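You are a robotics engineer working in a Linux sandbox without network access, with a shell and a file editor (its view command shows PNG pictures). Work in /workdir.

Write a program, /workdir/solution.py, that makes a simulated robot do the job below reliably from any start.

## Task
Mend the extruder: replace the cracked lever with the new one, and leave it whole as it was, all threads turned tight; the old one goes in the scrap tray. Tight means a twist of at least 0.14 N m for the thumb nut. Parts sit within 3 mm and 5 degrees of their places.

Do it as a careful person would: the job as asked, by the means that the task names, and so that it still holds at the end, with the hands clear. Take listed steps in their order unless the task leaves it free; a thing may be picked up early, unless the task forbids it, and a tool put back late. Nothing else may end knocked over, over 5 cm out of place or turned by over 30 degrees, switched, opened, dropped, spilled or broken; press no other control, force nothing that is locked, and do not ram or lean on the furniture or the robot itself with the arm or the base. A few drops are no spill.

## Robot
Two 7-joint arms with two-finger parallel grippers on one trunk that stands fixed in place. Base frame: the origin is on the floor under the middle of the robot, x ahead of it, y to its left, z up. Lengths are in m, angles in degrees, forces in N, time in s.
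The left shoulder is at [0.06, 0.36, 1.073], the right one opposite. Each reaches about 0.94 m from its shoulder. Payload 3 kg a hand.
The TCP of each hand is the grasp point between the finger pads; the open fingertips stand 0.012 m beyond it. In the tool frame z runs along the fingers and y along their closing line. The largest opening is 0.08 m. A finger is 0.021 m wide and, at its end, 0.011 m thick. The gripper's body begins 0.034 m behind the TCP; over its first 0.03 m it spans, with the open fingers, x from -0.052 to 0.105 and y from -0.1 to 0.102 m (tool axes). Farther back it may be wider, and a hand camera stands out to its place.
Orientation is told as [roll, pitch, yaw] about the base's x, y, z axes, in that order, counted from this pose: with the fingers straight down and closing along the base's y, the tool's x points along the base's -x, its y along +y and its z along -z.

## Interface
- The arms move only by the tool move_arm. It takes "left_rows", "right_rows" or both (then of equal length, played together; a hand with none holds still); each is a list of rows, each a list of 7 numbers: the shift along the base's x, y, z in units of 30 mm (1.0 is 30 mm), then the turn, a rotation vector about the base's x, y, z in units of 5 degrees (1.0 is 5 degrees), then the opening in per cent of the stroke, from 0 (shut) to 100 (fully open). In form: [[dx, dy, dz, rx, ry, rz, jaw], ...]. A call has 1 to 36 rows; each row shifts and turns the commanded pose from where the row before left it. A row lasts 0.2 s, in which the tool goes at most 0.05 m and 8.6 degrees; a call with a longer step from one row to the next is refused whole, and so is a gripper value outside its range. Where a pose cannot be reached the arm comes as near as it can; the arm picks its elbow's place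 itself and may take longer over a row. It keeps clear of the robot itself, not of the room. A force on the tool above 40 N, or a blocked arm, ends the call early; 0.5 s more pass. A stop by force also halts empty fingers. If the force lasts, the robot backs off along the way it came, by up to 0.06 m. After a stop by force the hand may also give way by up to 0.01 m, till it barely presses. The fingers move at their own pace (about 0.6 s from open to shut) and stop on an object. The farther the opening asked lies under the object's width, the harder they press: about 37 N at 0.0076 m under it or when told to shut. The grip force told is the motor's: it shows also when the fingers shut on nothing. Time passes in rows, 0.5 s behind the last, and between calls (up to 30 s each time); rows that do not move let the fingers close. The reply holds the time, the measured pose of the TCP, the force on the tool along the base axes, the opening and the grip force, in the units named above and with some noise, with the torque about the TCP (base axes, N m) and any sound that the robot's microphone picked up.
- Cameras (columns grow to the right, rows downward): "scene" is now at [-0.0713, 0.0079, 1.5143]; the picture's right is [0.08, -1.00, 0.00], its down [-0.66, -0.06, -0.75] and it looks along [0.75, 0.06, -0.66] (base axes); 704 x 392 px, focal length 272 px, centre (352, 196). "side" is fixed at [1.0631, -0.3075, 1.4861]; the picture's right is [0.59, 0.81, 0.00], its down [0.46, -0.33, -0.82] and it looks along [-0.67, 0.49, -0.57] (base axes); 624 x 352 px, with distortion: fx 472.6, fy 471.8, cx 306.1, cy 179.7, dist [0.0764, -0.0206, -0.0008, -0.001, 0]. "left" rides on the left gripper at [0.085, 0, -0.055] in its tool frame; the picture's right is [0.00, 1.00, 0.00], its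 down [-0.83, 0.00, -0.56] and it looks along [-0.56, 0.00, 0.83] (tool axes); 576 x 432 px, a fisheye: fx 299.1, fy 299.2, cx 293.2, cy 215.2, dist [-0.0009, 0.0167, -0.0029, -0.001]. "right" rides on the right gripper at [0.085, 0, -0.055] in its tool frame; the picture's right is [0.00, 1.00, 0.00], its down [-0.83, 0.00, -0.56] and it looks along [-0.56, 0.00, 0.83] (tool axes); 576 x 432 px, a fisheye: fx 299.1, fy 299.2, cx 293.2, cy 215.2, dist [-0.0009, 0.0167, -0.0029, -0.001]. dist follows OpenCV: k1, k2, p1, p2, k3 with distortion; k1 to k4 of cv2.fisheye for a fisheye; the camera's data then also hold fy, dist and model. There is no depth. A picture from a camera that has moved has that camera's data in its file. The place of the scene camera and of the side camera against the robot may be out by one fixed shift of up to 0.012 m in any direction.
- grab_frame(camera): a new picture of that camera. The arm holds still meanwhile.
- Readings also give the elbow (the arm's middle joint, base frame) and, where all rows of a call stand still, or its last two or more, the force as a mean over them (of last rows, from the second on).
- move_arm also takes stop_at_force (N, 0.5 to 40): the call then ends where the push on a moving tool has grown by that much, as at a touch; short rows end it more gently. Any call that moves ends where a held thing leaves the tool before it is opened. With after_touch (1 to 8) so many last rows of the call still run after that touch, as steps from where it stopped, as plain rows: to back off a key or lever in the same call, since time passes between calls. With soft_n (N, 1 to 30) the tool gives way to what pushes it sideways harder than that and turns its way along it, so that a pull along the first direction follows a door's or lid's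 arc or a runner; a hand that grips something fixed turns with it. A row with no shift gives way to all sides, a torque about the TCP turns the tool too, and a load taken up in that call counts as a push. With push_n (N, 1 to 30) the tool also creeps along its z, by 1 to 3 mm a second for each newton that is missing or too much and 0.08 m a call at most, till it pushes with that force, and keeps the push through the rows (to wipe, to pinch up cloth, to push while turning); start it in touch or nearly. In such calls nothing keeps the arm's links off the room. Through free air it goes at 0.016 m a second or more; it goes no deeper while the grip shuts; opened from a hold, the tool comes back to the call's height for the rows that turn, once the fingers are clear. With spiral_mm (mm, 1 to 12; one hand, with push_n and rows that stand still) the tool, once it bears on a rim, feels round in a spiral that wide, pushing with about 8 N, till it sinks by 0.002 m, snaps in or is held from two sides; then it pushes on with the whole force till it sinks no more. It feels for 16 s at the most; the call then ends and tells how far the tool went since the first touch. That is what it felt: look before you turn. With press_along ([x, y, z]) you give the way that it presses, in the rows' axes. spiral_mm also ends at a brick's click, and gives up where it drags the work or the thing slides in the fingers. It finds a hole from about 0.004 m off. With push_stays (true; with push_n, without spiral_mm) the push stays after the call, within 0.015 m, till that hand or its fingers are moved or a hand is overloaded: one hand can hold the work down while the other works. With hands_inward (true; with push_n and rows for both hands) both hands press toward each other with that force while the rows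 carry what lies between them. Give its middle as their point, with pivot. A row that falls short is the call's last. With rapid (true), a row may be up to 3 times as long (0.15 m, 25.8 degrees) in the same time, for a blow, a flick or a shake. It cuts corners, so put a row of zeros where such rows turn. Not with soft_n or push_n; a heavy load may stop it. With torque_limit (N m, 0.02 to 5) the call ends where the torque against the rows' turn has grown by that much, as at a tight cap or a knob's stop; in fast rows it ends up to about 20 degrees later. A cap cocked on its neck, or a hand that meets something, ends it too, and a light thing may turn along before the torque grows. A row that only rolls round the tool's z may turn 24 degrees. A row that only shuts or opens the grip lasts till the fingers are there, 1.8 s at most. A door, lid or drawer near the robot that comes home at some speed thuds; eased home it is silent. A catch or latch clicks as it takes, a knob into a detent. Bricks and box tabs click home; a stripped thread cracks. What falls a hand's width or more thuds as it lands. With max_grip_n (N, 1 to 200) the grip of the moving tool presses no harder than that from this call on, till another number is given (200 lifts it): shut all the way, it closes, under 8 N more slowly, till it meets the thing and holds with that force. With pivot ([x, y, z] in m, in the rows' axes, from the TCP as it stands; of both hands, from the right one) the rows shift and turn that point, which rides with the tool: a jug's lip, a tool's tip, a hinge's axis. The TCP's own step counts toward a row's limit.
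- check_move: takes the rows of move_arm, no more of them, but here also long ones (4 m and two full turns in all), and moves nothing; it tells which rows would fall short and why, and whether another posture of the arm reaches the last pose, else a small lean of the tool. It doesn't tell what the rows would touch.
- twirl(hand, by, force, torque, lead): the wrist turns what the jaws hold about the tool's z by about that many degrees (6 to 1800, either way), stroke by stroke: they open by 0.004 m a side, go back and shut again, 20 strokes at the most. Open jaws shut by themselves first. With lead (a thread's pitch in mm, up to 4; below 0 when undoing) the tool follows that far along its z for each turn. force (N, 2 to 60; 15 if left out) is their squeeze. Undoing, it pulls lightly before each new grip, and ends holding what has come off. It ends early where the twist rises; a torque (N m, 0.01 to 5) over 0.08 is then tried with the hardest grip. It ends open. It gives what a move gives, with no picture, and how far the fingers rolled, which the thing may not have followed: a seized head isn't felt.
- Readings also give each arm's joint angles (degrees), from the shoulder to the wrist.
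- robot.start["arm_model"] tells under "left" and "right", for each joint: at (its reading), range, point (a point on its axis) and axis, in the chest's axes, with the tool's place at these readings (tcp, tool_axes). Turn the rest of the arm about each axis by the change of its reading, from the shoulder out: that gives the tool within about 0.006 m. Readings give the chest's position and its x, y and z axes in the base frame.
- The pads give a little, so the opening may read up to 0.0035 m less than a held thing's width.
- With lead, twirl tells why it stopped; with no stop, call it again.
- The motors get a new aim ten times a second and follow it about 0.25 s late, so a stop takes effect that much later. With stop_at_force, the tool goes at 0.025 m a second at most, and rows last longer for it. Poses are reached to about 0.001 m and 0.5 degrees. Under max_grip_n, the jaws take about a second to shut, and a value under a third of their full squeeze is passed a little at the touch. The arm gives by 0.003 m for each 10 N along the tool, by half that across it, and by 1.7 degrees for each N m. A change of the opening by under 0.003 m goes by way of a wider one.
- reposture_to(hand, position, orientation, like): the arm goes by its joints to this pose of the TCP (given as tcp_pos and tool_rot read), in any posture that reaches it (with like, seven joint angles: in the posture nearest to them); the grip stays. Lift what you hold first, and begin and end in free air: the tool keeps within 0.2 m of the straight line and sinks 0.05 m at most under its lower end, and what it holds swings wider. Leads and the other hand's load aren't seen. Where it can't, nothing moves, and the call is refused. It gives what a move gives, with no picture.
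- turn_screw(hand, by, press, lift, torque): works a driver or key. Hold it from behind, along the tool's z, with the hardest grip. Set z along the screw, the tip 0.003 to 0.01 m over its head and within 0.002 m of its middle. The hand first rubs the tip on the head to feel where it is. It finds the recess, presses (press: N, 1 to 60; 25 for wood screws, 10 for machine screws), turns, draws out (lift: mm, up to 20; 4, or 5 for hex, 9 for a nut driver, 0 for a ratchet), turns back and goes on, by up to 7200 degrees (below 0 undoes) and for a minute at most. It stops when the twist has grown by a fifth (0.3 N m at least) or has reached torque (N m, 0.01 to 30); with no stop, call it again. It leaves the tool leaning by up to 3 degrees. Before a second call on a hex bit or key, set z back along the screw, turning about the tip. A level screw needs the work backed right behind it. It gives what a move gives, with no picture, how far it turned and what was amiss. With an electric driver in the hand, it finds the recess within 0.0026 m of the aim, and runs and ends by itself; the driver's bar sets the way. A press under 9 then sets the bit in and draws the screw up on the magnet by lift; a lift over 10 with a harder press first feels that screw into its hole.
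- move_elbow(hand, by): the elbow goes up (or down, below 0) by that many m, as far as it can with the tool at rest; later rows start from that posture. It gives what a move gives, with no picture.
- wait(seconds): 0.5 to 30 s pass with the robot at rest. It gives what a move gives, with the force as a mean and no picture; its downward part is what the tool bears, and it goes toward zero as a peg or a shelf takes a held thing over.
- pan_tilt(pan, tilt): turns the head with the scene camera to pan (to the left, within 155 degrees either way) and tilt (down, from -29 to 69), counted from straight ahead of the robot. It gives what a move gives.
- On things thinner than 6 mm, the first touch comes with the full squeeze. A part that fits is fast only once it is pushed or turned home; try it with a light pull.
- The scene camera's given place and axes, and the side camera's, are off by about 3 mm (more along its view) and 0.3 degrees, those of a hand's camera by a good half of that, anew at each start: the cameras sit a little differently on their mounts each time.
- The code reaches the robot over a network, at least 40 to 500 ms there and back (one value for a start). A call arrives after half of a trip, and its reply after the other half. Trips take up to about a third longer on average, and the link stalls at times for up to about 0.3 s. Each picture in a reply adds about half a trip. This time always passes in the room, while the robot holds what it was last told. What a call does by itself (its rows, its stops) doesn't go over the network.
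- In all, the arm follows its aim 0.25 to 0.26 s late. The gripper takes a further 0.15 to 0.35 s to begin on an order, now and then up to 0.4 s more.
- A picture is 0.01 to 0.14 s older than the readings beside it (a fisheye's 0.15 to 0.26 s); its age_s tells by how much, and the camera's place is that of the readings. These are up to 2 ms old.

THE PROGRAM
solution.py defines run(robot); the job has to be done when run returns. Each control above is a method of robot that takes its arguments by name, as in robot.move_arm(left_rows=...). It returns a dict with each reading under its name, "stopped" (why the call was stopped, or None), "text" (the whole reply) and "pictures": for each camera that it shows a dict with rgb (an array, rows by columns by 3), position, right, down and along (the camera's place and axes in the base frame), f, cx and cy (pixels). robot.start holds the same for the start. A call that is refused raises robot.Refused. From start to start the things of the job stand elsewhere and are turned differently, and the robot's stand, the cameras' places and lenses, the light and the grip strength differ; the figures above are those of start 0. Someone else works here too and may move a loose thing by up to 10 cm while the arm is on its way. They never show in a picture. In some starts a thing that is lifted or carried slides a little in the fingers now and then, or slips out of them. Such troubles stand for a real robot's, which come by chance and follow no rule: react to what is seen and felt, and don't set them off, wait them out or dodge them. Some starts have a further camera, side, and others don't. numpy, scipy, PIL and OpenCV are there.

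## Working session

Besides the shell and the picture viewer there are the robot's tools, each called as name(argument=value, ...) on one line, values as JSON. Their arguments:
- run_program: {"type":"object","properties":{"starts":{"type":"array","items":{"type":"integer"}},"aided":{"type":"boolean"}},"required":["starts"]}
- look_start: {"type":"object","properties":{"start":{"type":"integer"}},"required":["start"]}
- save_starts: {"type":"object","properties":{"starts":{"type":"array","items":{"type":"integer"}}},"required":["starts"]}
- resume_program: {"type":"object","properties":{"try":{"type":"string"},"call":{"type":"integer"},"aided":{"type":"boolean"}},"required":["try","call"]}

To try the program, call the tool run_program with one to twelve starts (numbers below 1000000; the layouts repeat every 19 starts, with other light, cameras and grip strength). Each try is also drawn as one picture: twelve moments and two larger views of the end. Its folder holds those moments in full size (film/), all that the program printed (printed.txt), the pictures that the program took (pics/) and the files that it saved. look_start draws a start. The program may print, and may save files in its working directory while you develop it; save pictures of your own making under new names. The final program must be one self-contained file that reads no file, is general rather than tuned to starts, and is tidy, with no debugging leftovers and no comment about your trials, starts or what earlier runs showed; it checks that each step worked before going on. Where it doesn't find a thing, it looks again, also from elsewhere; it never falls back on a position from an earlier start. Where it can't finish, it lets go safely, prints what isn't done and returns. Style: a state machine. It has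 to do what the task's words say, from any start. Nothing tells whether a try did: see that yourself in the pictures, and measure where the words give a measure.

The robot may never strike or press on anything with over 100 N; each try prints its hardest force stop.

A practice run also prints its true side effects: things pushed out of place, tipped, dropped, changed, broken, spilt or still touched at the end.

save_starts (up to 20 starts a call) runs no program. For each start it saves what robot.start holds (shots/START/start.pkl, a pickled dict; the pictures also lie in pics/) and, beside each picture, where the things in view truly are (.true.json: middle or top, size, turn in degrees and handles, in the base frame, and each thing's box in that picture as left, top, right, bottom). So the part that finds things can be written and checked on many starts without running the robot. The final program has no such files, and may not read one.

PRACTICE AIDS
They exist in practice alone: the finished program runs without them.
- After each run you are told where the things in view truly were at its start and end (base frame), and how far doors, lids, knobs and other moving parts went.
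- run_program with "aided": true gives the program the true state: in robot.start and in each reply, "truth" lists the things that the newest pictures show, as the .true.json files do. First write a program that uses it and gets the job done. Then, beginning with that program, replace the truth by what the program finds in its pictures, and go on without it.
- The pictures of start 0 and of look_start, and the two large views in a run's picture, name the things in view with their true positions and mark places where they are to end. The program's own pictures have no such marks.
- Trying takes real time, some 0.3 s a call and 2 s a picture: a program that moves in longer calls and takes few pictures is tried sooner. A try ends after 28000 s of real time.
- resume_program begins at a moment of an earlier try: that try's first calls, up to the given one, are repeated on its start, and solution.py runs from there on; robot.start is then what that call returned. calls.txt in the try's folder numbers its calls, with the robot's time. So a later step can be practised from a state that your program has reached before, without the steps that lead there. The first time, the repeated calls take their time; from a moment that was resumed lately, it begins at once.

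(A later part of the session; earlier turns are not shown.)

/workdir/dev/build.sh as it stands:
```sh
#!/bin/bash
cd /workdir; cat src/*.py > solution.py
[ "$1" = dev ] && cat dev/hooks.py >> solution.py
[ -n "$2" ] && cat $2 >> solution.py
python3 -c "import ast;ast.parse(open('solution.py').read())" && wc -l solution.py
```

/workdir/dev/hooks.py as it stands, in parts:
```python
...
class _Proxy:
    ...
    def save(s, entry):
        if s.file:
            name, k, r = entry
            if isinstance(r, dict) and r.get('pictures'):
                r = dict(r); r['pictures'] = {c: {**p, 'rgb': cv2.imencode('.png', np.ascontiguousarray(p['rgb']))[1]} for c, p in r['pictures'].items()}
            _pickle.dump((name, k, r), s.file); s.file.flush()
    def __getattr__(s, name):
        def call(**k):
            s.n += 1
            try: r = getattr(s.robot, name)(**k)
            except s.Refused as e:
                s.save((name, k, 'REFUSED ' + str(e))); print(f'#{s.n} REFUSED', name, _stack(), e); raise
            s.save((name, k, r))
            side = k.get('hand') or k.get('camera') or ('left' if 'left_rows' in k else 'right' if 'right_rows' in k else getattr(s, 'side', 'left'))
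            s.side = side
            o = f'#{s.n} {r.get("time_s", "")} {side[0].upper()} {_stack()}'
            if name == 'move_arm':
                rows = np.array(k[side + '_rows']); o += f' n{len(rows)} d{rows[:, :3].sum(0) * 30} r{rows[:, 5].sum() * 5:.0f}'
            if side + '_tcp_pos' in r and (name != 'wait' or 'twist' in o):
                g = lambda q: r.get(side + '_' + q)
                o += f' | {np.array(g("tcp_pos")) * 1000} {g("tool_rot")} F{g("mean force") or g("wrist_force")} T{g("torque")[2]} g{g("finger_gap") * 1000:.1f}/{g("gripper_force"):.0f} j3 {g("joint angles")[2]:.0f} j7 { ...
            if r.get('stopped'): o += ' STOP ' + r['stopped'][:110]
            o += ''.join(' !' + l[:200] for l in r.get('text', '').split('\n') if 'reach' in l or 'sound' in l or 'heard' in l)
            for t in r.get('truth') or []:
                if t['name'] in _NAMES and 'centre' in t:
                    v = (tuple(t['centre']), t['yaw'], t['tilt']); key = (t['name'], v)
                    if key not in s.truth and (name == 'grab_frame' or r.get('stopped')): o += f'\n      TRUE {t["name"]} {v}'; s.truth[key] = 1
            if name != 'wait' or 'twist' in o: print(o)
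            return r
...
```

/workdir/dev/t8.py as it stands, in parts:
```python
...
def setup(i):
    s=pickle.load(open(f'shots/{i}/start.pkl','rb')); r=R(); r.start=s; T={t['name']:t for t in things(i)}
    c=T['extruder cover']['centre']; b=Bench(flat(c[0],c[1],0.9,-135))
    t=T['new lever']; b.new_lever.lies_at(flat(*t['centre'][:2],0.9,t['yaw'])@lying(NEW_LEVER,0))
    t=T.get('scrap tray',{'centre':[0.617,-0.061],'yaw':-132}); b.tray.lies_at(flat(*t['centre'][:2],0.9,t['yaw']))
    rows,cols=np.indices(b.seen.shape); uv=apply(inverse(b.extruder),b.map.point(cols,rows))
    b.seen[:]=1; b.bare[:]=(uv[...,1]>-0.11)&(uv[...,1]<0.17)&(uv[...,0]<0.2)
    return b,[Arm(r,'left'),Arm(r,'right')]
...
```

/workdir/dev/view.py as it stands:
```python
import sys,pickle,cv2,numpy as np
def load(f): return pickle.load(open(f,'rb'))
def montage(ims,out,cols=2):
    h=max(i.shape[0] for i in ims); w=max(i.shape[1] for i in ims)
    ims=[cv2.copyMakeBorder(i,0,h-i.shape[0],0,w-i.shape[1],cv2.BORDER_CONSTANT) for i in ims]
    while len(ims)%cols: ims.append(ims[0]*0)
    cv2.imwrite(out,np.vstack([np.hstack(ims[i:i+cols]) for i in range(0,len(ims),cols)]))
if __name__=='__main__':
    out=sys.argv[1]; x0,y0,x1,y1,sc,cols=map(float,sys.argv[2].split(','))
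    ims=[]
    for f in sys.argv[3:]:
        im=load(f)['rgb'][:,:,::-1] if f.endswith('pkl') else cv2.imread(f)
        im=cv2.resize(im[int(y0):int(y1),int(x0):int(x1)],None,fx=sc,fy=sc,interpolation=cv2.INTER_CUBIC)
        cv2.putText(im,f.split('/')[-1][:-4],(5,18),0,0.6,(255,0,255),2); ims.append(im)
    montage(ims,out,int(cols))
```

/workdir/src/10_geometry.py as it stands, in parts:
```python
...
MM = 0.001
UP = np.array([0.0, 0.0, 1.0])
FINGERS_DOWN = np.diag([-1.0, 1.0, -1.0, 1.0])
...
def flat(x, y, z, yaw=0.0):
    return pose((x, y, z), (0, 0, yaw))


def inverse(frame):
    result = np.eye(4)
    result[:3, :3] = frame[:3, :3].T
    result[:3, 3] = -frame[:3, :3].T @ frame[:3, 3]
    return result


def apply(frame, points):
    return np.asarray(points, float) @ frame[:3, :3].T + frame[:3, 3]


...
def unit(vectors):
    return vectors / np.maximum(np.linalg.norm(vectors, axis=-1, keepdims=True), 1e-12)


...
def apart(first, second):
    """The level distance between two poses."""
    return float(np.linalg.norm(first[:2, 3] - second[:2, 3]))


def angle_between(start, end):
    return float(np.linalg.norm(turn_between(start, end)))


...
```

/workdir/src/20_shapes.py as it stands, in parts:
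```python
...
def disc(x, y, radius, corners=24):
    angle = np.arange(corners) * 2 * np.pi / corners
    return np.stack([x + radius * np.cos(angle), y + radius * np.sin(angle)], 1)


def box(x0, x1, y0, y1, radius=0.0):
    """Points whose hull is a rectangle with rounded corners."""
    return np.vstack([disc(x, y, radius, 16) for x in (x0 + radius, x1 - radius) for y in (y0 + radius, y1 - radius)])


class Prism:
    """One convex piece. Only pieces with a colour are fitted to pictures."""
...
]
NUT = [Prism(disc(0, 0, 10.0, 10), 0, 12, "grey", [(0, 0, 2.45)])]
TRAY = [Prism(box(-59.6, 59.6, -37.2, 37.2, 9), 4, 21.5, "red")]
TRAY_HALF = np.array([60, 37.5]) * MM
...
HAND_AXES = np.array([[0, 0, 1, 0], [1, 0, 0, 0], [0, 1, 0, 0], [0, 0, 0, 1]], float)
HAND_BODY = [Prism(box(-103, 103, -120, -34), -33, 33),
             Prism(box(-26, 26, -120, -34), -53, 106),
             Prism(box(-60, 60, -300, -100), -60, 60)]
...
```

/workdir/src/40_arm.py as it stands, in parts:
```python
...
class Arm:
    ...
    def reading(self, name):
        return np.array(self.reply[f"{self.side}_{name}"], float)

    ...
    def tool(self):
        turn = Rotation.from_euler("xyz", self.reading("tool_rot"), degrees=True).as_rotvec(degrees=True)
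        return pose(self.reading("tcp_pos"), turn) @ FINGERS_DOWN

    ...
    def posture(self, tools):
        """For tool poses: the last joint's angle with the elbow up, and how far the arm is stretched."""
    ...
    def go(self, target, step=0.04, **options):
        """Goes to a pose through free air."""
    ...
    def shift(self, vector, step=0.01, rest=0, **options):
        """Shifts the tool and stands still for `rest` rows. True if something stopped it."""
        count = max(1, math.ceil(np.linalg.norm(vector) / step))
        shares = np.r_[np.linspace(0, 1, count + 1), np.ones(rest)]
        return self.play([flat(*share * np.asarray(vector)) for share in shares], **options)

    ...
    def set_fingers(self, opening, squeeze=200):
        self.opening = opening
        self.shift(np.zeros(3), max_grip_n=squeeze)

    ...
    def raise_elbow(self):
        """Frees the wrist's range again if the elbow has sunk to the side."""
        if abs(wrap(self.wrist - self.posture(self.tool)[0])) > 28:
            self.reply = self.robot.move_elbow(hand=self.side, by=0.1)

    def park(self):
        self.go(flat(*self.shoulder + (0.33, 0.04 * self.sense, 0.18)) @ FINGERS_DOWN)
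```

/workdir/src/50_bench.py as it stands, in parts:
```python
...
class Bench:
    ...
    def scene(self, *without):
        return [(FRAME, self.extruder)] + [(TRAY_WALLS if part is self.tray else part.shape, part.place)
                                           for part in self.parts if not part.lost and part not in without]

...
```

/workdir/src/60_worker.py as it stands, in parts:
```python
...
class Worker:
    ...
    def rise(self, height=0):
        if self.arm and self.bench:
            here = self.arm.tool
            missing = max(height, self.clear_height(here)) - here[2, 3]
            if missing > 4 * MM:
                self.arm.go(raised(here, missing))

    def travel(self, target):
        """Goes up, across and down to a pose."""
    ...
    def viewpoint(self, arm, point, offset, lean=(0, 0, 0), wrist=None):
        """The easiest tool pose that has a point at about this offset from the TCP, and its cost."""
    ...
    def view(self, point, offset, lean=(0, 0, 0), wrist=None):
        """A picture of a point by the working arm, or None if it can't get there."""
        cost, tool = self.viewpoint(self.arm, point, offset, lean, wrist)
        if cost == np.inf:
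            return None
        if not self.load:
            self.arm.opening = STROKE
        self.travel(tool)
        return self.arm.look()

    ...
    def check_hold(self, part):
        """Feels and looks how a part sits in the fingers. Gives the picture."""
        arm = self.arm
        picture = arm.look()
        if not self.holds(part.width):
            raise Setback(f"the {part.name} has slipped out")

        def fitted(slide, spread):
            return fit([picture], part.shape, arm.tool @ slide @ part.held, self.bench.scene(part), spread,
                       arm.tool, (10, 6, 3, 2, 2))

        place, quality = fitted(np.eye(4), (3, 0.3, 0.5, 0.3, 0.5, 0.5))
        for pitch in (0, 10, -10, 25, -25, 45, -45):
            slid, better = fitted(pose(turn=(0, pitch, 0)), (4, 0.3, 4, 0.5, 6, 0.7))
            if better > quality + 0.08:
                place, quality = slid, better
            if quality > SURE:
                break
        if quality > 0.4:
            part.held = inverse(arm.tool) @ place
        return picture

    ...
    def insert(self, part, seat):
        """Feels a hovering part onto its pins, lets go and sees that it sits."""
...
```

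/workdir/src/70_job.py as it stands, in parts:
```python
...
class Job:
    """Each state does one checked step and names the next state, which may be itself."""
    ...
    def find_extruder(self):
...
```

```bash
cd /workdir && python3 - <<'EOF'
import re
def sub(f,a,b,n=1):
    s=open(f).read(); assert s.count(a)>=1,(f,a); open(f,'w').write(s.replace(a,b) if n==0 else s.replace(a,b,n))
sub('src/20_shapes.py','NUT = [Prism(disc(0, 0, 10.0, 10), 0, 12, "grey", [(0, 0, 2.45)])]','NUT = [Prism(disc(0, 0, 9.85, 10), 0, 12, "grey", [(0, 0, 2.5)])]')
sub('src/20_shapes.py','Prism(box(-59.6, 59.6, -37.2, 37.2, 9), 4, 21.5, "red")','Prism(box(-59.5, 59.5, -37.4, 37.4, 9.2), 4.4, 20.8, "red")')
sub('src/20_shapes.py','''HAND_BODY = [Prism(box(-103, 103, -120, -34), -33, 33),
             Prism(box(-26, 26, -120, -34), -53, 106),''','''HAND_BODY = [Prism(box(-103, 103, -120, -34), -52, 52),
             Prism(box(-30, 30, -120, -34), 52, 106),''')
sub('src/40_arm.py','self.posture(self.tool)[0])) > 28:','self.posture(self.tool)[0])) > 16:')
sub('src/40_arm.py','''    def park(self):
''','''    def park(self):
        self.raise_elbow()
''')
sub('src/60_worker.py','if better > quality + 0.08:','if better > quality + 0.15:')
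sub('src/60_worker.py','''        cost, tool = self.viewpoint(self.arm, point, offset, lean, wrist)
''','''        cost, tool = self.viewpoint(self.arm, point, np.add(offset, (0, 0.07 * bool(self.load), 0)), lean, wrist)
''')
sub('dev/hooks.py','''            s.save((name, k, r))
            side''','''            s.save((name, k, r))
            if r.get('time_s', 0) > 950: raise RuntimeError('practice time cap')
            side''')
EOF
cat dev/t8.py; timeout 560 python3 dev/t8.py | cut -c1-250
```

```text
exec(open('dev/lib.py').read())
import time
from lay import things
class R: pass
def setup(i):
    s=pickle.load(open(f'shots/{i}/start.pkl','rb')); r=R(); r.start=s; T={t['name']:t for t in things(i)}
    c=T['extruder cover']['centre']; b=Bench(flat(c[0],c[1],0.9,-135))
    t=T['new lever']; b.new_lever.lies_at(flat(*t['centre'][:2],0.9,t['yaw'])@lying(NEW_LEVER,0))
    t=T.get('scrap tray',{'centre':[0.617,-0.061],'yaw':-132}); b.tray.lies_at(flat(*t['centre'][:2],0.9,t['yaw']))
    rows,cols=np.indices(b.seen.shape); uv=apply(inverse(b.extruder),b.map.point(cols,rows))
    b.seen[:]=1; b.bare[:]=(uv[...,1]>-0.11)&(uv[...,1]<0.17)&(uv[...,0]<0.2)
    return b,[Arm(r,'left'),Arm(r,'right')]
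def show(b,c,m):
    if m is None: return 'NONE'
    t=inverse(m.grip.held) if m.grip.tool is None else m.grip.tool; l,y=lean_and_yaw(t); return f'{c:.1f} {m.arm.side} at {(t[:3,3]*1000).round(0)} lean {l.round(0)} yaw {y:.0f} -> {(apply(inverse(b.extruder),m.place[:3,3])*1000).round(0)[:2]} {wrap(yaw_of(m.place)+135):.0f}'
if __name__=='__main__':
  for i in range(19):
    b,arms=setup(i); t=time.time(); print('start',i)
    A={a:0 for a in arms}
    for p in (*b.nuts,b.cover):
        seat=b.seat_place(p.seat); goals=[(0,seat@flat(0,0,0,y)) for y in range(0,360,36 if p.period==36 else 360)]
        if p.period==36:
            p.arm=min(arms,key=lambda a:a.posture(seat@FINGERS_DOWN)[1]); p.held=inverse(flat(0,0,0.014)@FINGERS_DOWN); p.width=0.0195
        c,m=Planner(b,p,A).stopover(goals if p.period!=36 else [(0,raised(g,0.02)) for _,g in goals]); print('   ',p.name,show(b,c,m),f'{time.time()-t:.1f}s')
        if m: p.lies_at(m.place)
    for p,goals in ((b.old_lever,b.places_in_tray()),(b.new_lever,[(0,b.seat_place(LEVER_SEAT))])):
        P=Planner(b,p,A); c,m=P.direct(goals); print('   ',p.name,show(b,c,m),f'{time.time()-t:.1f}s')
        if c>4: c2,m2=P.stopover(goals); print('      via',show(b,c2,m2),f'{time.time()-t:.1f}s')
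        p.lies_at(goals[0][1])
start 0
    thumb nut 1.9 left at [ 0.  0. 14.] lean [ 0. -0.  0.] yaw 0 -> [-119.  -45.] 45 0.5s
    thumb nut 2.7 left at [ 0.  0. 14.] lean [ 0. -0.  0.] yaw 0 -> [ 96. -57.] 135 0.7s
    cover 5.9 left at [ 0. 14. 20.] lean [ 0. -0.  0.] yaw 0 -> [-209.  -23.] 135 1.2s
    cracked lever 0.5 left at [72.  0. 13.] lean [ 0. -0.  0.] yaw 0 -> [97. 65.] 3 1.2s
    new lever 0.3 left at [72.  0. 13.] lean [ 0. -0.  0.] yaw 0 -> [-21.  15.] 0 1.3s
start 1
    thumb nut 1.7 left at [ 0.  0. 14.] lean [ 0. -0.  0.] yaw 0 -> [-119.  -45.] 45 0.4s
    thumb nut 2.4 left at [ 0.  0. 14.] lean [ 0. -0.  0.] yaw 0 -> [141. -57.] 15 0.6s
    cover 4.6 left at [ 0. 14. 20.] lean [ 0. -0.  0.] yaw 0 -> [-221.  -11.] 75 1.1s
    cracked lever 0.8 right at [72.  0. 13.] lean [ 0. -0.  0.] yaw 180 -> [ 39. 128.] 7 1.2s
    new lever 1.1 left at [75.  0. 15.] lean [ 0. 15. -0.] yaw 0 -> [-21.  15.] 0 1.2s
start 2
    thumb nut 1.6 right at [ 0.  0. 14.] lean [ 0. -0.  0.] yaw 0 -> [130. -45.] 165 0.2s
    thumb nut 1.9 right at [ 0.  0. 14.] lean [ 0. -0.  0.] yaw 0 -> [-28. 113.] -105 0.3s
    cover 7.3 right at [ 3. 14. 22.] lean [ 0. 15. -0.] yaw 180 -> [-119.   91.] -15 0.4s
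    cracked lever 2.0 right at [80.  0. 15.] lean [ 0. 15. -0.] yaw 180 -> [ 61. 105.] -34 0.6s
    new lever 5.0 left at [69.  2. 20.] lean [-10. -15.   0.] yaw 1 -> [-21.  15.] 0 0.7s
      via 6.0 left at [37.  0. 15.] lean [  0. -15.   0.] yaw 0 -> [-179.  -30.] 15 3.2s
start 3
    thumb nut 1.5 left at [ 0.  0. 14.] lean [ 0. -0.  0.] yaw 0 -> [-119.  -45.] 45 0.2s
    thumb nut 1.8 left at [ 0.  0. 14.] lean [ 0. -0.  0.] yaw 0 -> [-119.   23.] 15 0.2s
    cover 3.5 left at [ 0. 14. 20.] lean [ 0. -0.  0.] yaw 0 -> [-221.  -11.] 75 0.5s
    cracked lever 0.4 left at [72.  0. 13.] lean [ 0. -0.  0.] yaw 0 -> [92. 39.] 35 0.5s
    new lever 0.2 left at [72.  0. 13.] lean [ 0. -0.  0.] yaw 0 -> [-21.  15.] 0 0.6s
start 4
    thumb nut 1.9 left at [ 0.  0. 14.] lean [ 0. -0.  0.] yaw 0 -> [-119.  -45.] 45 0.4s
    thumb nut 3.1 right at [ 0.  0. 14.] lean [ 0. -0.  0.] yaw 0 -> [141.  34.] -135 0.6s
    cover 5.5 left at [ 0. 14. 20.] lean [ 0. -0.  0.] yaw 0 -> [-221.  -11.] 135 1.0s
    cracked lever 0.6 right at [72.  0. 13.] lean [ 0. -0.  0.] yaw 180 -> [ 43. 124.] -1 1.0s
    new lever NONE 1.2s
      via 12.5 right at [-4.  2. 20.] lean [-10. -15.   0.] yaw 1 -> [166. -57.] 165 4.0s
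start 5
    thumb nut 2.9 left at [ 0.  0. 14.] lean [ 0. -0.  0.] yaw 0 -> [119. -34.] 135 1.8s
    thumb nut 3.7 left at [ 0.  0. 14.] lean [ 0. -0.  0.] yaw 0 -> [ 85. -68.] 135 2.4s
    cover 11.5 left at [ 3. 14. 22.] lean [ 0. 15. -0.] yaw 0 -> [-141.  -45.] -15 3.1s
    cracked lever 1.3 right at [72.  0. 13.] lean [ 0. -0.  0.] yaw 180 -> [ 43. 133.] -7 3.1s
    new lever NONE 3.2s
      via NONE 3.3s
start 6
    thumb nut 2.0 right at [ 0.  0. 14.] lean [ 0. -0.  0.] yaw 0 -> [-51. 113.] -105 0.2s
    thumb nut 2.6 right at [ 0.  0. 14.] lean [ 0. -0.  0.] yaw 0 -> [-119.  -45.] 165 0.4s
    cover 4.5 left at [ 0. 14. 20.] lean [ 0. -0.  0.] yaw 0 -> [-221.  -11.] 75 0.9s
    cracked lever 0.6 right at [72.  0. 13.] lean [ 0. -0.  0.] yaw 180 -> [31. 83.] -3 1.0s
    new lever 0.6 left at [72.  0. 13.] lean [ 0. -0.  0.] yaw 0 -> [-21.  15.] 0 1.0s
start 7
    thumb nut 1.5 left at [ 0.  0. 14.] lean [ 0. -0.  0.] yaw 0 -> [-119.  -45.] 45 0.2s
    thumb nut 1.9 left at [ 0.  0. 14.] lean [ 0. -0.  0.] yaw 0 -> [-119.   23.] 15 0.3s
    cover 4.0 left at [ 0. 14. 20.] lean [ 0. -0.  0.] yaw 0 -> [-221.  -11.] 75 0.7s
    cracked lever 0.8 left at [78.  0. 13.] lean [ 0. -0.  0.] yaw 0 -> [107.  44.] -54 0.7s
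    new lever 1.1 left at [72.  0. 13.] lean [ 0. -0.  0.] yaw 0 -> [-21.  15.] 0 0.8s
start 8
    thumb nut 1.9 left at [ 0.  0. 14.] lean [ 0. -0.  0.] yaw 0 -> [119. -57.] 135 0.6s
    thumb nut 1.8 left at [ 0.  0. 14.] lean [ 0. -0.  0.] yaw 0 -> [-119.  -45.] 45 0.9s
    cover 5.9 left at [ 0. 14. 20.] lean [ 0. -0.  0.] yaw 0 -> [-209.  -23.] 135 1.4s
    cracked lever 0.5 left at [72.  0. 13.] lean [ 0. -0.  0.] yaw 0 -> [97. 66.] 3 1.4s
    new lever NONE 2.2s
      via 9.0 left at [39.  0. 13.] lean [ 0. -0.  0.] yaw 0 -> [-166.   68.] -15 5.9s
start 9
    thumb nut 1.6 left at [ 0.  0. 14.] lean [ 0. -0.  0.] yaw 0 -> [119. -34.] 135 0.6s
    thumb nut 1.6 left at [ 0.  0. 14.] lean [ 0. -0.  0.] yaw 0 -> [-119.  -45.] 45 0.9s
    cover 4.6 left at [ 0. 14. 20.] lean [ 0. -0.  0.] yaw 0 -> [-221.  -11.] 75 1.3s
    cracked lever 0.6 left at [72.  0. 13.] lean [ 0. -0.  0.] yaw 0 -> [41. 97.] -8 1.4s
    new lever NONE 1.6s
      via 13.9 left at [-2.  0. 15.] lean [  0. -15.   0.] yaw 0 -> [-156.   15.] 15 4.9s
start 10
    thumb nut 2.0 left at [ 0.  0. 14.] lean [ 0. -0.  0.] yaw 0 -> [119. -34.] 135 0.7s
    thumb nut 3.0 left at [ 0.  0. 14.] lean [ 0. -0.  0.] yaw 0 -> [153.  23.] 45 0.8s
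    cover 10.6 left at [ 3. 14. 22.] lean [ 0. 15. -0.] yaw 0 -> [-243.  -34.] -45 1.4s
    cracked lever 1.6 right at [75.  0. 15.] lean [ 0. 15. -0.] yaw 180 -> [ 11. 100.] 7 1.5s
    new lever 2.5 left at [70.  0. 15.] lean [  0. -15.   0.] yaw 180 -> [-21.  15.] 0 1.5s
start 11
    thumb nut 1.9 left at [ 0.  0. 14.] lean [ 0. -0.  0.] yaw 0 -> [-153.  -34.] 45 0.6s
    thumb nut 2.7 left at [ 0.  0. 14.] lean [ 0. -0.  0.] yaw 0 -> [-221.  -34.] 75 1.0s
    cover 5.0 right at [ 0. 14. 20.] lean [ 0. -0.  0.] yaw 180 -> [ 74. 102.] 45 1.1s
    cracked lever 0.6 right at [72.  0. 13.] lean [ 0. -0.  0.] yaw 180 -> [ 91. -10.] 38 1.1s
    new lever 6.8 left at [82.  2. 20.] lean [-10.  15.   0.] yaw -1 -> [-21.  15.] 0 1.3s
      via 11.0 left at [82.  2. 20.] lean [-10.  15.   0.] yaw -1 -> [-189.   96.] -45 1.5s
start 12
    thumb nut 1.5 left at [ 0.  0. 14.] lean [ 0. -0.  0.] yaw 0 -> [119. -34.] 135 0.1s
    thumb nut 1.2 right at [ 0.  0. 14.] lean [ 0. -0.  0.] yaw 0 -> [  6. 102.] -105 0.2s
    cover 4.0 left at [ 0. 14. 20.] lean [ 0. -0.  0.] yaw 0 -> [-266.  -11.] 75 0.4s
    cracked lever 0.6 left at [72.  0. 13.] lean [ 0. -0.  0.] yaw 0 -> [ 90. 120.] -4 0.5s
    new lever 1.5 left at [72.  0. 13.] lean [ 0. -0.  0.] yaw 0 -> [-21.  15.] 0 0.6s
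start 13
    thumb nut 2.0 left at [ 0.  0. 14.] lean [ 0. -0.  0.] yaw 0 -> [119. -34.] 135 0.6s
    thumb nut 3.2 left at [ 0.  0. 14.] lean [ 0. -0.  0.] yaw 0 -> [ 85. -68.] 135 0.7s
    cover 7.3 left at [ 0. 14. 20.] lean [ 0. -0.  0.] yaw 0 -> [-175.  -34.] 165 1.2s
    cracked lever 1.1 right at [72.  0. 13.] lean [ 0. -0.  0.] yaw 180 -> [94. 73.] 62 1.2s
    new lever 3.8 left at [66.  0. 17.] lean [ 0. 30. -0.] yaw 0 -> [-21.  15.] 0 1.3s
start 14
    thumb nut 1.6 left at [ 0.  0. 14.] lean [ 0. -0.  0.] yaw 0 -> [119. -34.] 135 0.2s
    thumb nut 2.3 left at [ 0.  0. 14.] lean [ 0. -0.  0.] yaw 0 -> [-107.   34.] -15 0.4s
    cover 5.2 left at [ 0. 14. 20.] lean [ 0. -0.  0.] yaw 0 -> [-266.  -11.] 75 0.7s
    cracked lever 0.6 right at [72.  0. 13.] lean [ 0. -0.  0.] yaw 180 -> [ 55. 108.] 18 0.8s
    new lever 0.5 left at [72.  0. 13.] lean [ 0. -0.  0.] yaw 0 -> [-21.  15.] 0 0.8s
start 15
    thumb nut 1.5 left at [ 0.  0. 14.] lean [ 0. -0.  0.] yaw 0 -> [-119.  -45.] 45 0.2s
    thumb nut 1.9 left at [ 0.  0. 14.] lean [ 0. -0.  0.] yaw 0 -> [-119.   23.] 15 0.3s
    cover 4.0 left at [ 0. 14. 20.] lean [ 0. -0.  0.] yaw 0 -> [-221.  -11.] 75 0.6s
    cracked lever 1.3 left at [72.  0. 13.] lean [ 0. -0.  0.] yaw 0 -> [97. 72.] 121 0.7s
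    new lever 0.1 left at [72.  0. 13.] lean [ 0. -0.  0.] yaw 0 -> [-21.  15.] 0 0.8s
start 16
    thumb nut 2.5 left at [ 0.  0. 14.] lean [ 0. -0.  0.] yaw 0 -> [-107.  -57.] 45 0.3s
    thumb nut 3.0 left at [ 0.  0. 14.] lean [ 0. -0.  0.] yaw 0 -> [ 96. -57.] 135 0.7s
    cover 8.1 left at [ 3. 14. 22.] lean [ 0. 15. -0.] yaw 0 -> [-198.  -11.] -45 1.4s
    cracked lever 1.0 right at [72.  0. 13.] lean [ 0. -0.  0.] yaw 180 -> [ 99. 100.] 7 1.5s
    new lever 1.7 right at [72.  0. 13.] lean [ 0. -0.  0.] yaw 0 -> [-21.  15.] 0 1.7s
start 17
    thumb nut 1.9 left at [ 0.  0. 14.] lean [ 0. -0.  0.] yaw 0 -> [-119.  -45.] 45 0.6s
    thumb nut 2.0 right at [ 0.  0. 14.] lean [ 0. -0.  0.] yaw 0 -> [ -6. 113.] -105 0.8s
    cover 5.5 left at [ 0. 14. 20.] lean [ 0. -0.  0.] yaw 0 -> [-221.  -11.] 135 1.2s
    cracked lever 0.6 right at [72.  0. 13.] lean [ 0. -0.  0.] yaw 180 -> [84. 71.] 11 1.2s
    new lever 6.7 right at [82.  2. 20.] lean [-10.  15.   0.] yaw -1 -> [-21.  15.] 0 1.3s
      via 9.4 right at [82.  2. 20.] lean [-10.  15.   0.] yaw -1 -> [122.  -8.] -75 1.6s
start 18
    thumb nut 1.3 left at [ 0.  0. 14.] lean [ 0. -0.  0.] yaw 0 -> [-119.  -45.] 45 0.1s
    thumb nut 1.5 left at [ 0.  0. 14.] lean [ 0. -0.  0.] yaw 0 -> [-119.   23.] 15 0.2s
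    cover 2.7 left at [ 0. 14. 20.] lean [ 0. -0.  0.] yaw 0 -> [-221.  -11.] 75 0.6s
    cracked lever 0.3 left at [72.  0. 13.] lean [ 0. -0.  0.] yaw 0 -> [ 45. 103.] 4 0.6s
    new lever NONE 1.2s
      via 5.3 right at [37.  0. 15.] lean [  0. -15.   0.] yaw 180 -> [93. -8.] 15 2.9s
```

```bash
cd /workdir && ls runs/009_start0/film | head -20; python3 - <<'EOF'
import cv2,glob,numpy as np,sys
sys.path.insert(0,'dev')
from view import montage
fs=sorted(glob.glob('runs/009_start0/film/*'))
a=cv2.imread('start0/pics/000_side.png'); b=cv2.imread('start0/pics/000_scene.png'); c=cv2.imread([f for f in fs if 'png' in f or 'jpg' in f][5])
print(a.shape,b.shape,c.shape)
montage([cv2.resize(x,None,fx=2,fy=2,interpolation=cv2.INTER_CUBIC) for x in (a,c)],'v/a.png',1)
EOF
```

```text
00_0s.png
01_38s.png
02_79s.png
03_115s.png
04_165s.png
05_233s.png
06_289s.png
07_407s.png
08_566s.png
09_699s.png
10_818s.png
11_920s.png
(352, 624, 3) (392, 704, 3) (400, 640, 3)
```

View /workdir/v/a.png

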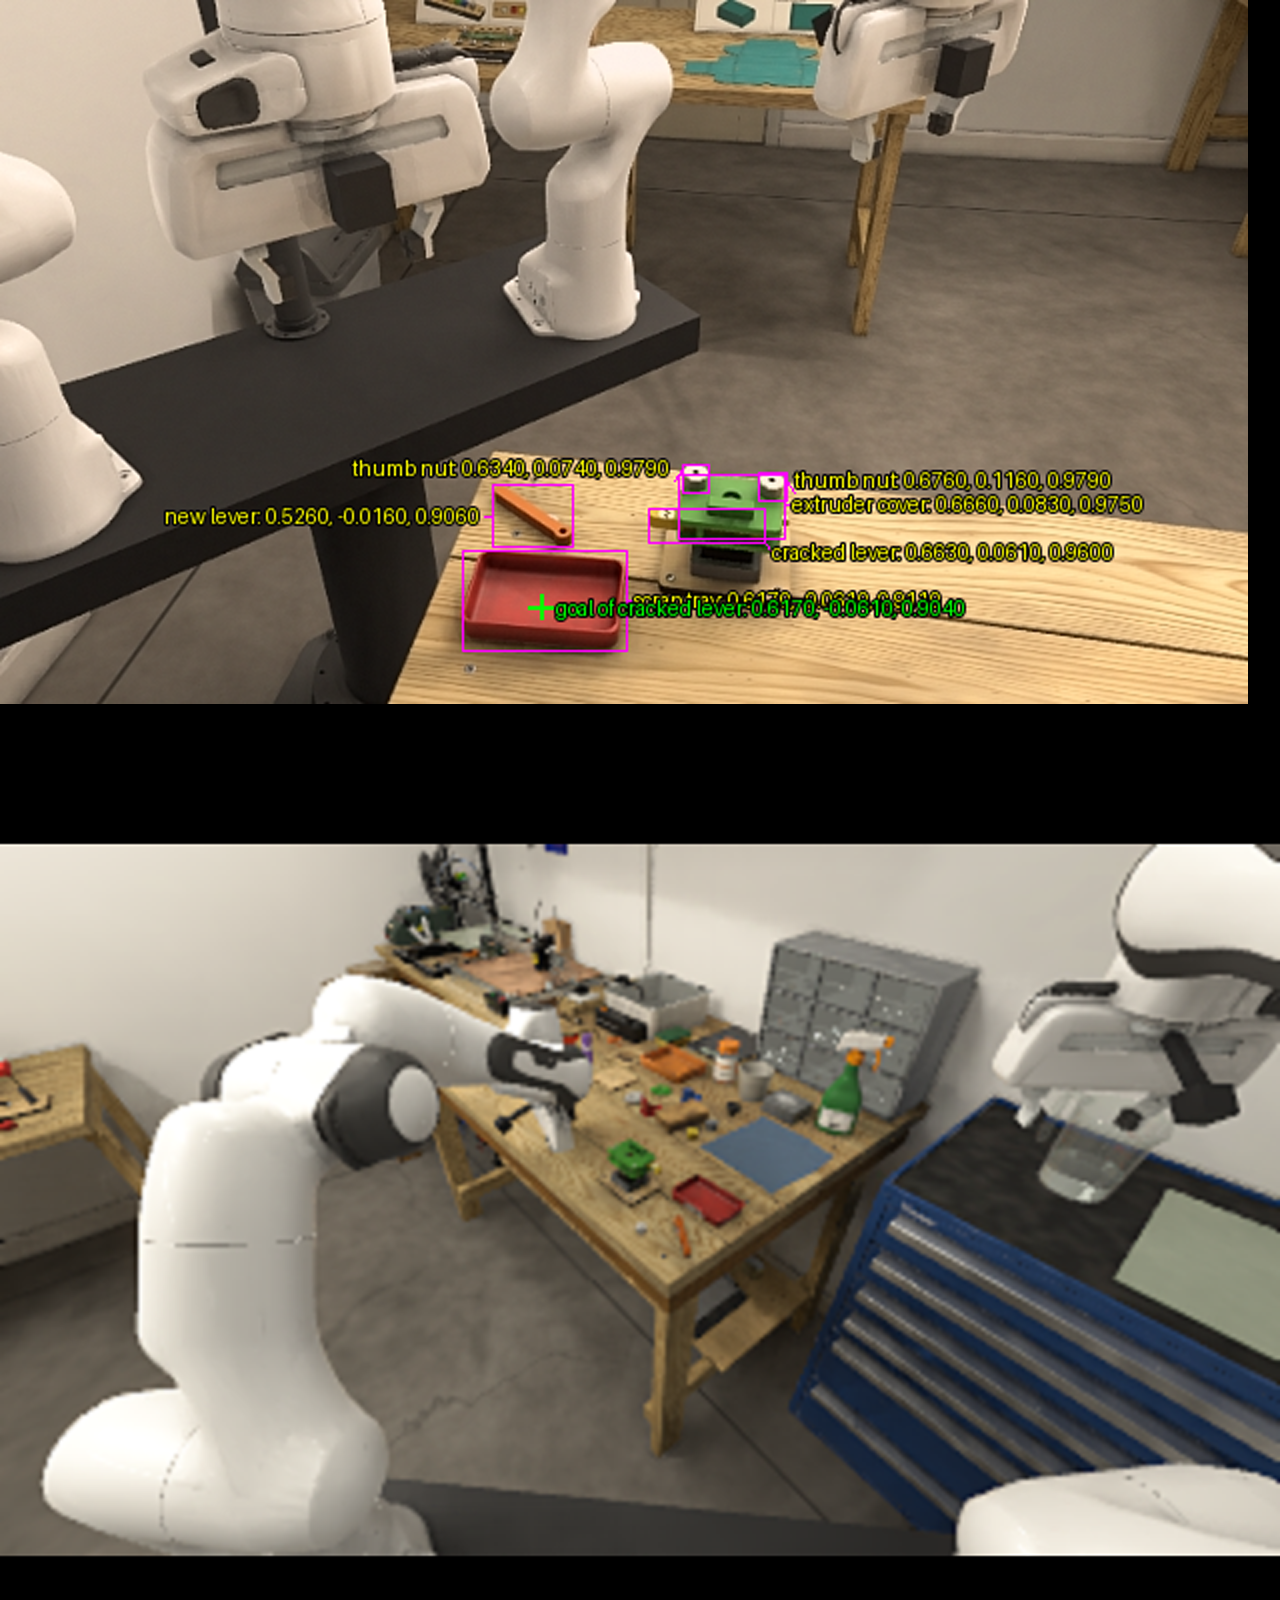

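```bash
cd /workdir && cat > dev/e7.py <<'EOF'

def run(robot):
    job = Job(robot); job.find_extruder(); w = job.worker; a = w.arm; E = job.bench.extruder
    a.set_fingers(0.012)
    def probe(corner, n, yaw, axis, side_off, d, start):
        n = E[:3, :3] @ unit(np.array([*n, 0.0])); c = apply(E, np.array([*corner, 73]) * MM) + 6 * MM * n
        R = flat(0, 0, 0, yaw) @ FINGERS_DOWN
        local = np.zeros(3); local[axis] = np.sign(-n @ R[:3, axis]) * start * MM; local[1 - axis] = side_off * MM; local[2] = -(34 + d) * MM
        T = flat(*(c - R[:3, :3] @ local)) @ R
        if angle_between(a.tool, T) > 10 or apart(a.tool, T) > 0.07: w.travel(T)
        else: a.go(T, step=0.02)
        s = a.shift(-n * 0.034, step=0.002, stop_at_force=1.8)
        print('PROBE', axis, side_off, d, s, (apply(inverse(a.tool), c) * 1000).round(1), a.reading('wrist_force'), a.reading('torque'))
        a.shift(n * 0.03, step=0.03)
    for d in (5, 23):
        for y in (-95, -75, -40, 0, 40, 75, 95)[::1 if d == 5 else -1]:
            probe((-34, -22), (-1, -1), -90, 0, y, d, 58)
    for yaw in (0, 180):
        for d, x in ((5, 0), (23, 0), (23, -20)):
            probe((-34, -22), (-1, -1), yaw, 1, x, d, 116)
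    for y, d in ((-95, 23), (-75, 23), (-75, 5), (-55, 23), (75, 10), (95, 10)):
        w.rise()
        probe((34, -22), (1, -1), 180, 0, y, d, 58)
    w.rise()
EOF
dev/build.sh x dev/e7.py
```

```text
1618 solution.py
```

run_program(starts=[0], aided=true)

```text
start 0: the program crashed; ended at 141 s after 88 calls; force stops 0; side effects: sf arm is still touched; picture: runs/010_start0/film.png
truly, at the start (base frame, m): new lever middle [0.526, -0.016, 0.906], turned -168.0 degrees; extruder cover middle [0.666, 0.083, 0.975], turned -135.0 degrees; thumb nut middle [0.676, 0.116, 0.979], turned -135.0 degrees; thumb nut middle [0.634, 0.074, 0.979], turned -135.0 degrees; cracked lever middle [0.663, 0.061, 0.96], turned -135.0 degrees; scrap tray top [0.617, -0.061, 0.904], turned -132.0 degrees; scrap tray middle [0.617, -0.061, 0.911], turned -132.0 degrees; cleaning cloth middle [0.796, -0.191, 0.901]; printed cube middle [0.831, -0.032, 0.91], turned 13.0 degrees
truly, at the end (base frame, m): new lever middle [0.527, -0.018, 0.906], turned -167.0 degrees; extruder cover middle [0.666, 0.083, 0.975], turned -135.0 degrees; drive gear middle [0.663, 0.086, 0.96], turned -135.0 degrees; thumb nut middle [0.676, 0.116, 0.979], turned -135.0 degrees; thumb nut middle [0.634, 0.074, 0.979], turned -135.0 degrees; cracked lever middle [0.663, 0.061, 0.96], turned -135.0 degrees; scrap tray top [0.617, -0.061, 0.904], turned -132.0 degrees; scrap tray middle [0.617, -0.061, 0.911], turned -132.0 degrees; printed cube middle [0.831, -0.032, 0.91], turned 13.0 degrees; cleaning cloth middle [0.796, -0.191, 0.901]; sanding block middle [0.898, -0.007, 0.915], turned -55.0 degrees; printed bracket middle [0.937, 0.06, 0.92], turned -61.0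 degrees; printed knob middle [0.937, -0.124, 0.913], turned 87.0 degrees
PROBE 0 -95 5 True [-30.6 -95.6 -38.8] [0.  0.1 0.1] [0.02 0.   0.02]
PROBE 0 -75 5 True [-42.  -73.6 -38. ] [-0.3  0.8 -0.5] [ 0.   -0.01 -0.01]
PROBE 0 -40 5 True [-43.1 -39.6 -39.7] [-0.6  0.2 -0.5] [ 0.02 -0.02  0.03]
PROBE 0 0 5 True [-49.1  -1.  -39.7] [ 0.2  0.6 -0.5] [-0.02  0.04 -0.02]
PROBE 0 40 5 True [-36.   39.9 -38.4] [ 0.5 -0.3  1.2] [ 0.   -0.05  0.03]
PROBE 0 75 5 True [-32.4  74.7 -37.7] [-0.1 -0.7 -0.6] [-0.01  0.    0.01]
PROBE 0 95 5 True [-30.5  94.8 -38.1] [-0.2  0.7  0.9] [-0.01  0.03  0.04]
PROBE 0 95 23 True [-30.4  95.2 -56.8] [-0.5  1.1  0.6] [-0.05  0.06  0.06]
PROBE 0 75 23 True [-43.3  74.9 -56.6] [-0.5 -0.5  0.7] [-0.04 -0.02  0.02]
PROBE 0 40 23 True [-46.   39.3 -56.3] [ 0.4  0.8 -0.9] [-0.05  0.01  0.02]
PROBE 0 0 23 True [-51.7  -1.3 -57.2] [ 0.7 -0.2 -0.4] [-0.03  0.03  0.01]
PROBE 0 -40 23 True [-49.7 -38.9 -57.9] [-0.9  0.4  1.9] [-0.1  -0.05 -0.07]
PROBE 0 -75 23 True [-49.8 -74.  -57.2] [-0.6  1.  -0.1] [-0.02 -0.03 -0.04]
PROBE 0 -95 23 True [-40.2 -94.6 -58. ] [0.8 0.4 0. ] [-0.02  0.01 -0.03]
PROBE 1 0 5 True [ -0.  -99.5 -38.3] [ 0.4 -0.1  1. ] [ 0.    0.   -0.01]
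PROBE 1 0 23 True [  -0.7 -106.2  -56.3] [-0.5  1.4 -0.6] [-0.04 -0.03 -0.04]
PROBE 1 -20 23 True [ -20.5 -102.9  -57. ] [-0.4  0.   0.1] [-0.02 -0.01  0.02]
PROBE 1 0 5 True [  0.5  99.3 -38.5] [-0.4  0.  -0.8] [0.   0.03 0.01]
PROBE 1 0 23 True [  0.  101.8 -56.2] [-0.2  0.2  0.6] [-0.03 -0.01 -0.02]
PROBE 1 -20 23 True [-19.5  99.3 -57.9] [-0.3  1.1  0.1] [-0.04  0.03 -0.02]
Traceback (most recent call last):
  File "solution.py", line 1617, in run
    probe((34, -22), (1, -1), 180, 0, y, d, 58)
    ~~~~~^^^^^^^^^^^^^^^^^^^^^^^^^^^^^^^^^^^^^^
  File "solution.py", line 1604, in probe
    if angle_between(a.tool, T) > 10 or apart(a.tool, T) > 0.07: w.travel(T)
                                                                 ~~~~~~~~^^^
  File "solution.py", line 1043, in travel
    arm.go(target, step=0.015)
    ~~~~~~^^^^^^^^^^^^^^^^^^^^
  File "solution.py", line 674, in go
    raise Setback(f"the {self.side} arm did not arrive")
<run_path>.Setback: the left arm did not arrive
```

```bash
cd /workdir && python3 - <<'EOF'
s=open('dev/e7.py').read()
s=s[:s.index("    for d in (5, 23):")]+'''    for y, d in ((-95, 23), (-75, 23), (-75, 8), (-55, 8), (-55, 23)):
        probe((-34, 22), (-1, 1), 0, 0, y, d, 62)
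    w.rise()
    for y, d in ((55, 23), (55, 8), (75, 8), (75, 23), (95, 23)):
        probe((-34, 22), (-1, 1), 0, 0, y, d, 62)
    w.rise()
    nut = apply(E, np.array([-30, -16, 85]) * MM)
    for x, y in ((60, 0), (85, 0), (108, 0), (85, 35), (85, -35), (70, 45), (70, -45)):
        R = flat(0, 0, 0, 180) @ FINGERS_DOWN if y > 0 else flat(0, 0, 0, -135) @ FINGERS_DOWN
        R = flat(0, 0, 0, 0) @ FINGERS_DOWN
        T = flat(*(nut - R[:3, :3] @ (np.array([x, y, -28]) * MM))) @ R
        w.travel(T)
        s = a.shift(-0.04 * UP, step=0.002, stop_at_force=1.8)
        print('DOWN', x, y, s, (apply(inverse(a.tool), nut) * 1000).round(1), a.reading('wrist_force'), a.reading('torque'))
        a.shift((T[2, 3] - a.tool[2, 3]) * UP, step=0.03)
    w.rise()
'''
open('dev/e7.py','w').write(s)
EOF
dev/build.sh x dev/e7.py
```

```text
1624 solution.py
```

run_program(starts=[0], aided=true)

```text
start 0: the program crashed; ended at 91 s after 54 calls; force stops 0; side effects: none; picture: runs/011_start0/film.png
truly, at the start (base frame, m): new lever middle [0.526, -0.016, 0.906], turned -168.0 degrees; extruder cover middle [0.666, 0.083, 0.975], turned -135.0 degrees; thumb nut middle [0.676, 0.116, 0.979], turned -135.0 degrees; thumb nut middle [0.634, 0.074, 0.979], turned -135.0 degrees; cracked lever middle [0.663, 0.061, 0.96], turned -135.0 degrees; scrap tray top [0.617, -0.061, 0.904], turned -132.0 degrees; scrap tray middle [0.617, -0.061, 0.911], turned -132.0 degrees; cleaning cloth middle [0.796, -0.191, 0.901]; printed cube middle [0.831, -0.032, 0.91], turned 13.0 degrees
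truly, at the end (base frame, m): new lever middle [0.526, -0.016, 0.906], turned -168.0 degrees; extruder cover middle [0.666, 0.083, 0.975], turned -135.0 degrees; drive gear middle [0.663, 0.086, 0.96], turned -135.0 degrees; thumb nut middle [0.676, 0.116, 0.979], turned -135.0 degrees; thumb nut middle [0.634, 0.074, 0.979], turned -135.0 degrees; cracked lever middle [0.663, 0.061, 0.96], turned -135.0 degrees; scrap tray top [0.617, -0.061, 0.904], turned -132.0 degrees; printed cube middle [0.831, -0.032, 0.91], turned 13.0 degrees; printed cube middle [0.873, -0.074, 0.91], turned 50.0 degrees; sanding block middle [0.898, -0.007, 0.915], turned -55.0 degrees; scrap tray middle [0.617, -0.061, 0.911], turned -132.0 degrees; printed bracket middle [0.937, 0.06, 0.92], turned -61.0 degrees; cleaning cloth middle [0.796, -0.191, 0.901]; printed knob middle [0.937, -0.124, 0.913], turned 87.0 degrees; printed cup middle [1.025, -0.177, 0.938], turned -135.0 degrees; printed block middle [0.955, -0.247, 0.917], turned -135.0 degrees
PROBE 0 -95 23 True [ 33.5 -95.5 -57.3] [ 1.2 -0.4 -0.6] [-0.02  0.01  0.02]
PROBE 0 -75 23 True [ 45.8 -75.5 -55.5] [0.6 0.2 0.3] [-0.01  0.04 -0.02]
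PROBE 0 -75 8 True [ 36.6 -75.9 -43.2] [-0.1  0.5 -0.3] [0.   0.   0.02]
PROBE 0 -55 8 True [ 41.1 -55.1 -43. ] [-0.9  0.   0.6] [0.01 0.03 0.01]
PROBE 0 -55 23 True [ 49.4 -55.6 -56.2] [ 1.2 -0.5 -0.3] [-0.02  0.01 -0.02]
PROBE 0 55 23 True [ 61.2  54.4 -57.8] [-0.1 -1.1  0.5] [0.01 0.05 0.06]
PROBE 0 55 8 True [ 33.5  55.8 -41.9] [ 0.4 -0.9  0.1] [0.04 0.02 0.02]
PROBE 0 75 8 True [ 30.8  75.3 -41.1] [0.4 0.3 0.1] [-0.02  0.04 -0.03]
PROBE 0 75 23 True [ 41.9  74.7 -56.7] [0.8 0.8 0.6] [ 0.05  0.06 -0.02]
PROBE 0 95 23 True [ 30.8  95.3 -57.9] [ 1.3  0.1 -0.3] [-0.03  0.01 -0.07]
Traceback (most recent call last):
  File "solution.py", line 1614, in run
    w.rise()
    ~~~~~~^^
  File "solution.py", line 1032, in rise
    self.arm.go(raised(here, missing))
    ~~~~~~~~~~~^^^^^^^^^^^^^^^^^^^^^^^
  File "solution.py", line 674, in go
    raise Setback(f"the {self.side} arm did not arrive")
<run_path>.Setback: the left arm did not arrive
```

```bash
cd /workdir && cat dev/lay.py; cat > /tmp/b.py <<'EOF'
exec(open('dev/t8.py').read().split("if __name__")[0])
ims=[]
for i in range(19):
    b,arms=setup(i); im=np.full((300,380,3),255,np.uint8); Ei=inverse(b.extruder)
    px=lambda p: (np.array([170,170])+apply(Ei,p)[...,:2]*1000*(1,-1)).round().astype(np.int32)
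    for shape,place in b.scene():
        for piece in shape:
            col={'orange':(0,128,255),'green':(0,160,0),'yellow':(0,200,200),'grey':(128,128,128),None:(0,0,0)}[piece.colour]
            cv2.polylines(im,[cv2.convexHull(px(apply(place,piece.corners)))],True,col,1)
    for a,c in zip(arms,((255,0,0),(0,0,255))):
        d=a.shoulder-b.extruder[:3,3]; d[2]=0; cv2.line(im,(170,170),px(b.extruder[:3,3]+d*0.15).tolist(),c,1)
    cv2.putText(im,f'{i} '+' '.join('%.2f'%np.linalg.norm((a.shoulder-b.extruder[:3,3])[:2]) for a in arms),(5,18),0,0.6,(255,0,255),2); ims.append(im)
montage(ims,'v/a.png',5)
EOF
python3 /tmp/b.py
```

```text
import json,glob,numpy as np,math
def things(i):
    out={}
    for f in glob.glob(f'shots/{i}/pics/*.true.json'):
        for t in json.load(open(f))['things']:
            if 'centre' in t: out[(t['name'],tuple(t['centre']))]=t
    return list(out.values())
if __name__=='__main__':
  for i in range(19):
    T=things(i); c=np.array([t for t in T if t['name']=='extruder cover'][0]['centre'][:2]); s=''
    M=np.array([[-1,-1],[1,-1]])/2**.5
    for n in ('new lever','scrap tray'):
        for t in T:
            if t['name']==n:
                p=np.array(t['centre'][:2]); s+=f" | {n} uv {np.round(M@(p-c),3)} rel {(t['yaw']+135+180)%360-180:.0f} dL {np.hypot(*(p-[.06,.36])):.2f} dR {np.hypot(*(p-[.06,-.36])):.2f}"
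    print(i,c,f"dL {np.hypot(*(c-[.06,.36])):.2f} dR {np.hypot(*(c-[.06,-.36])):.2f}",s)
```

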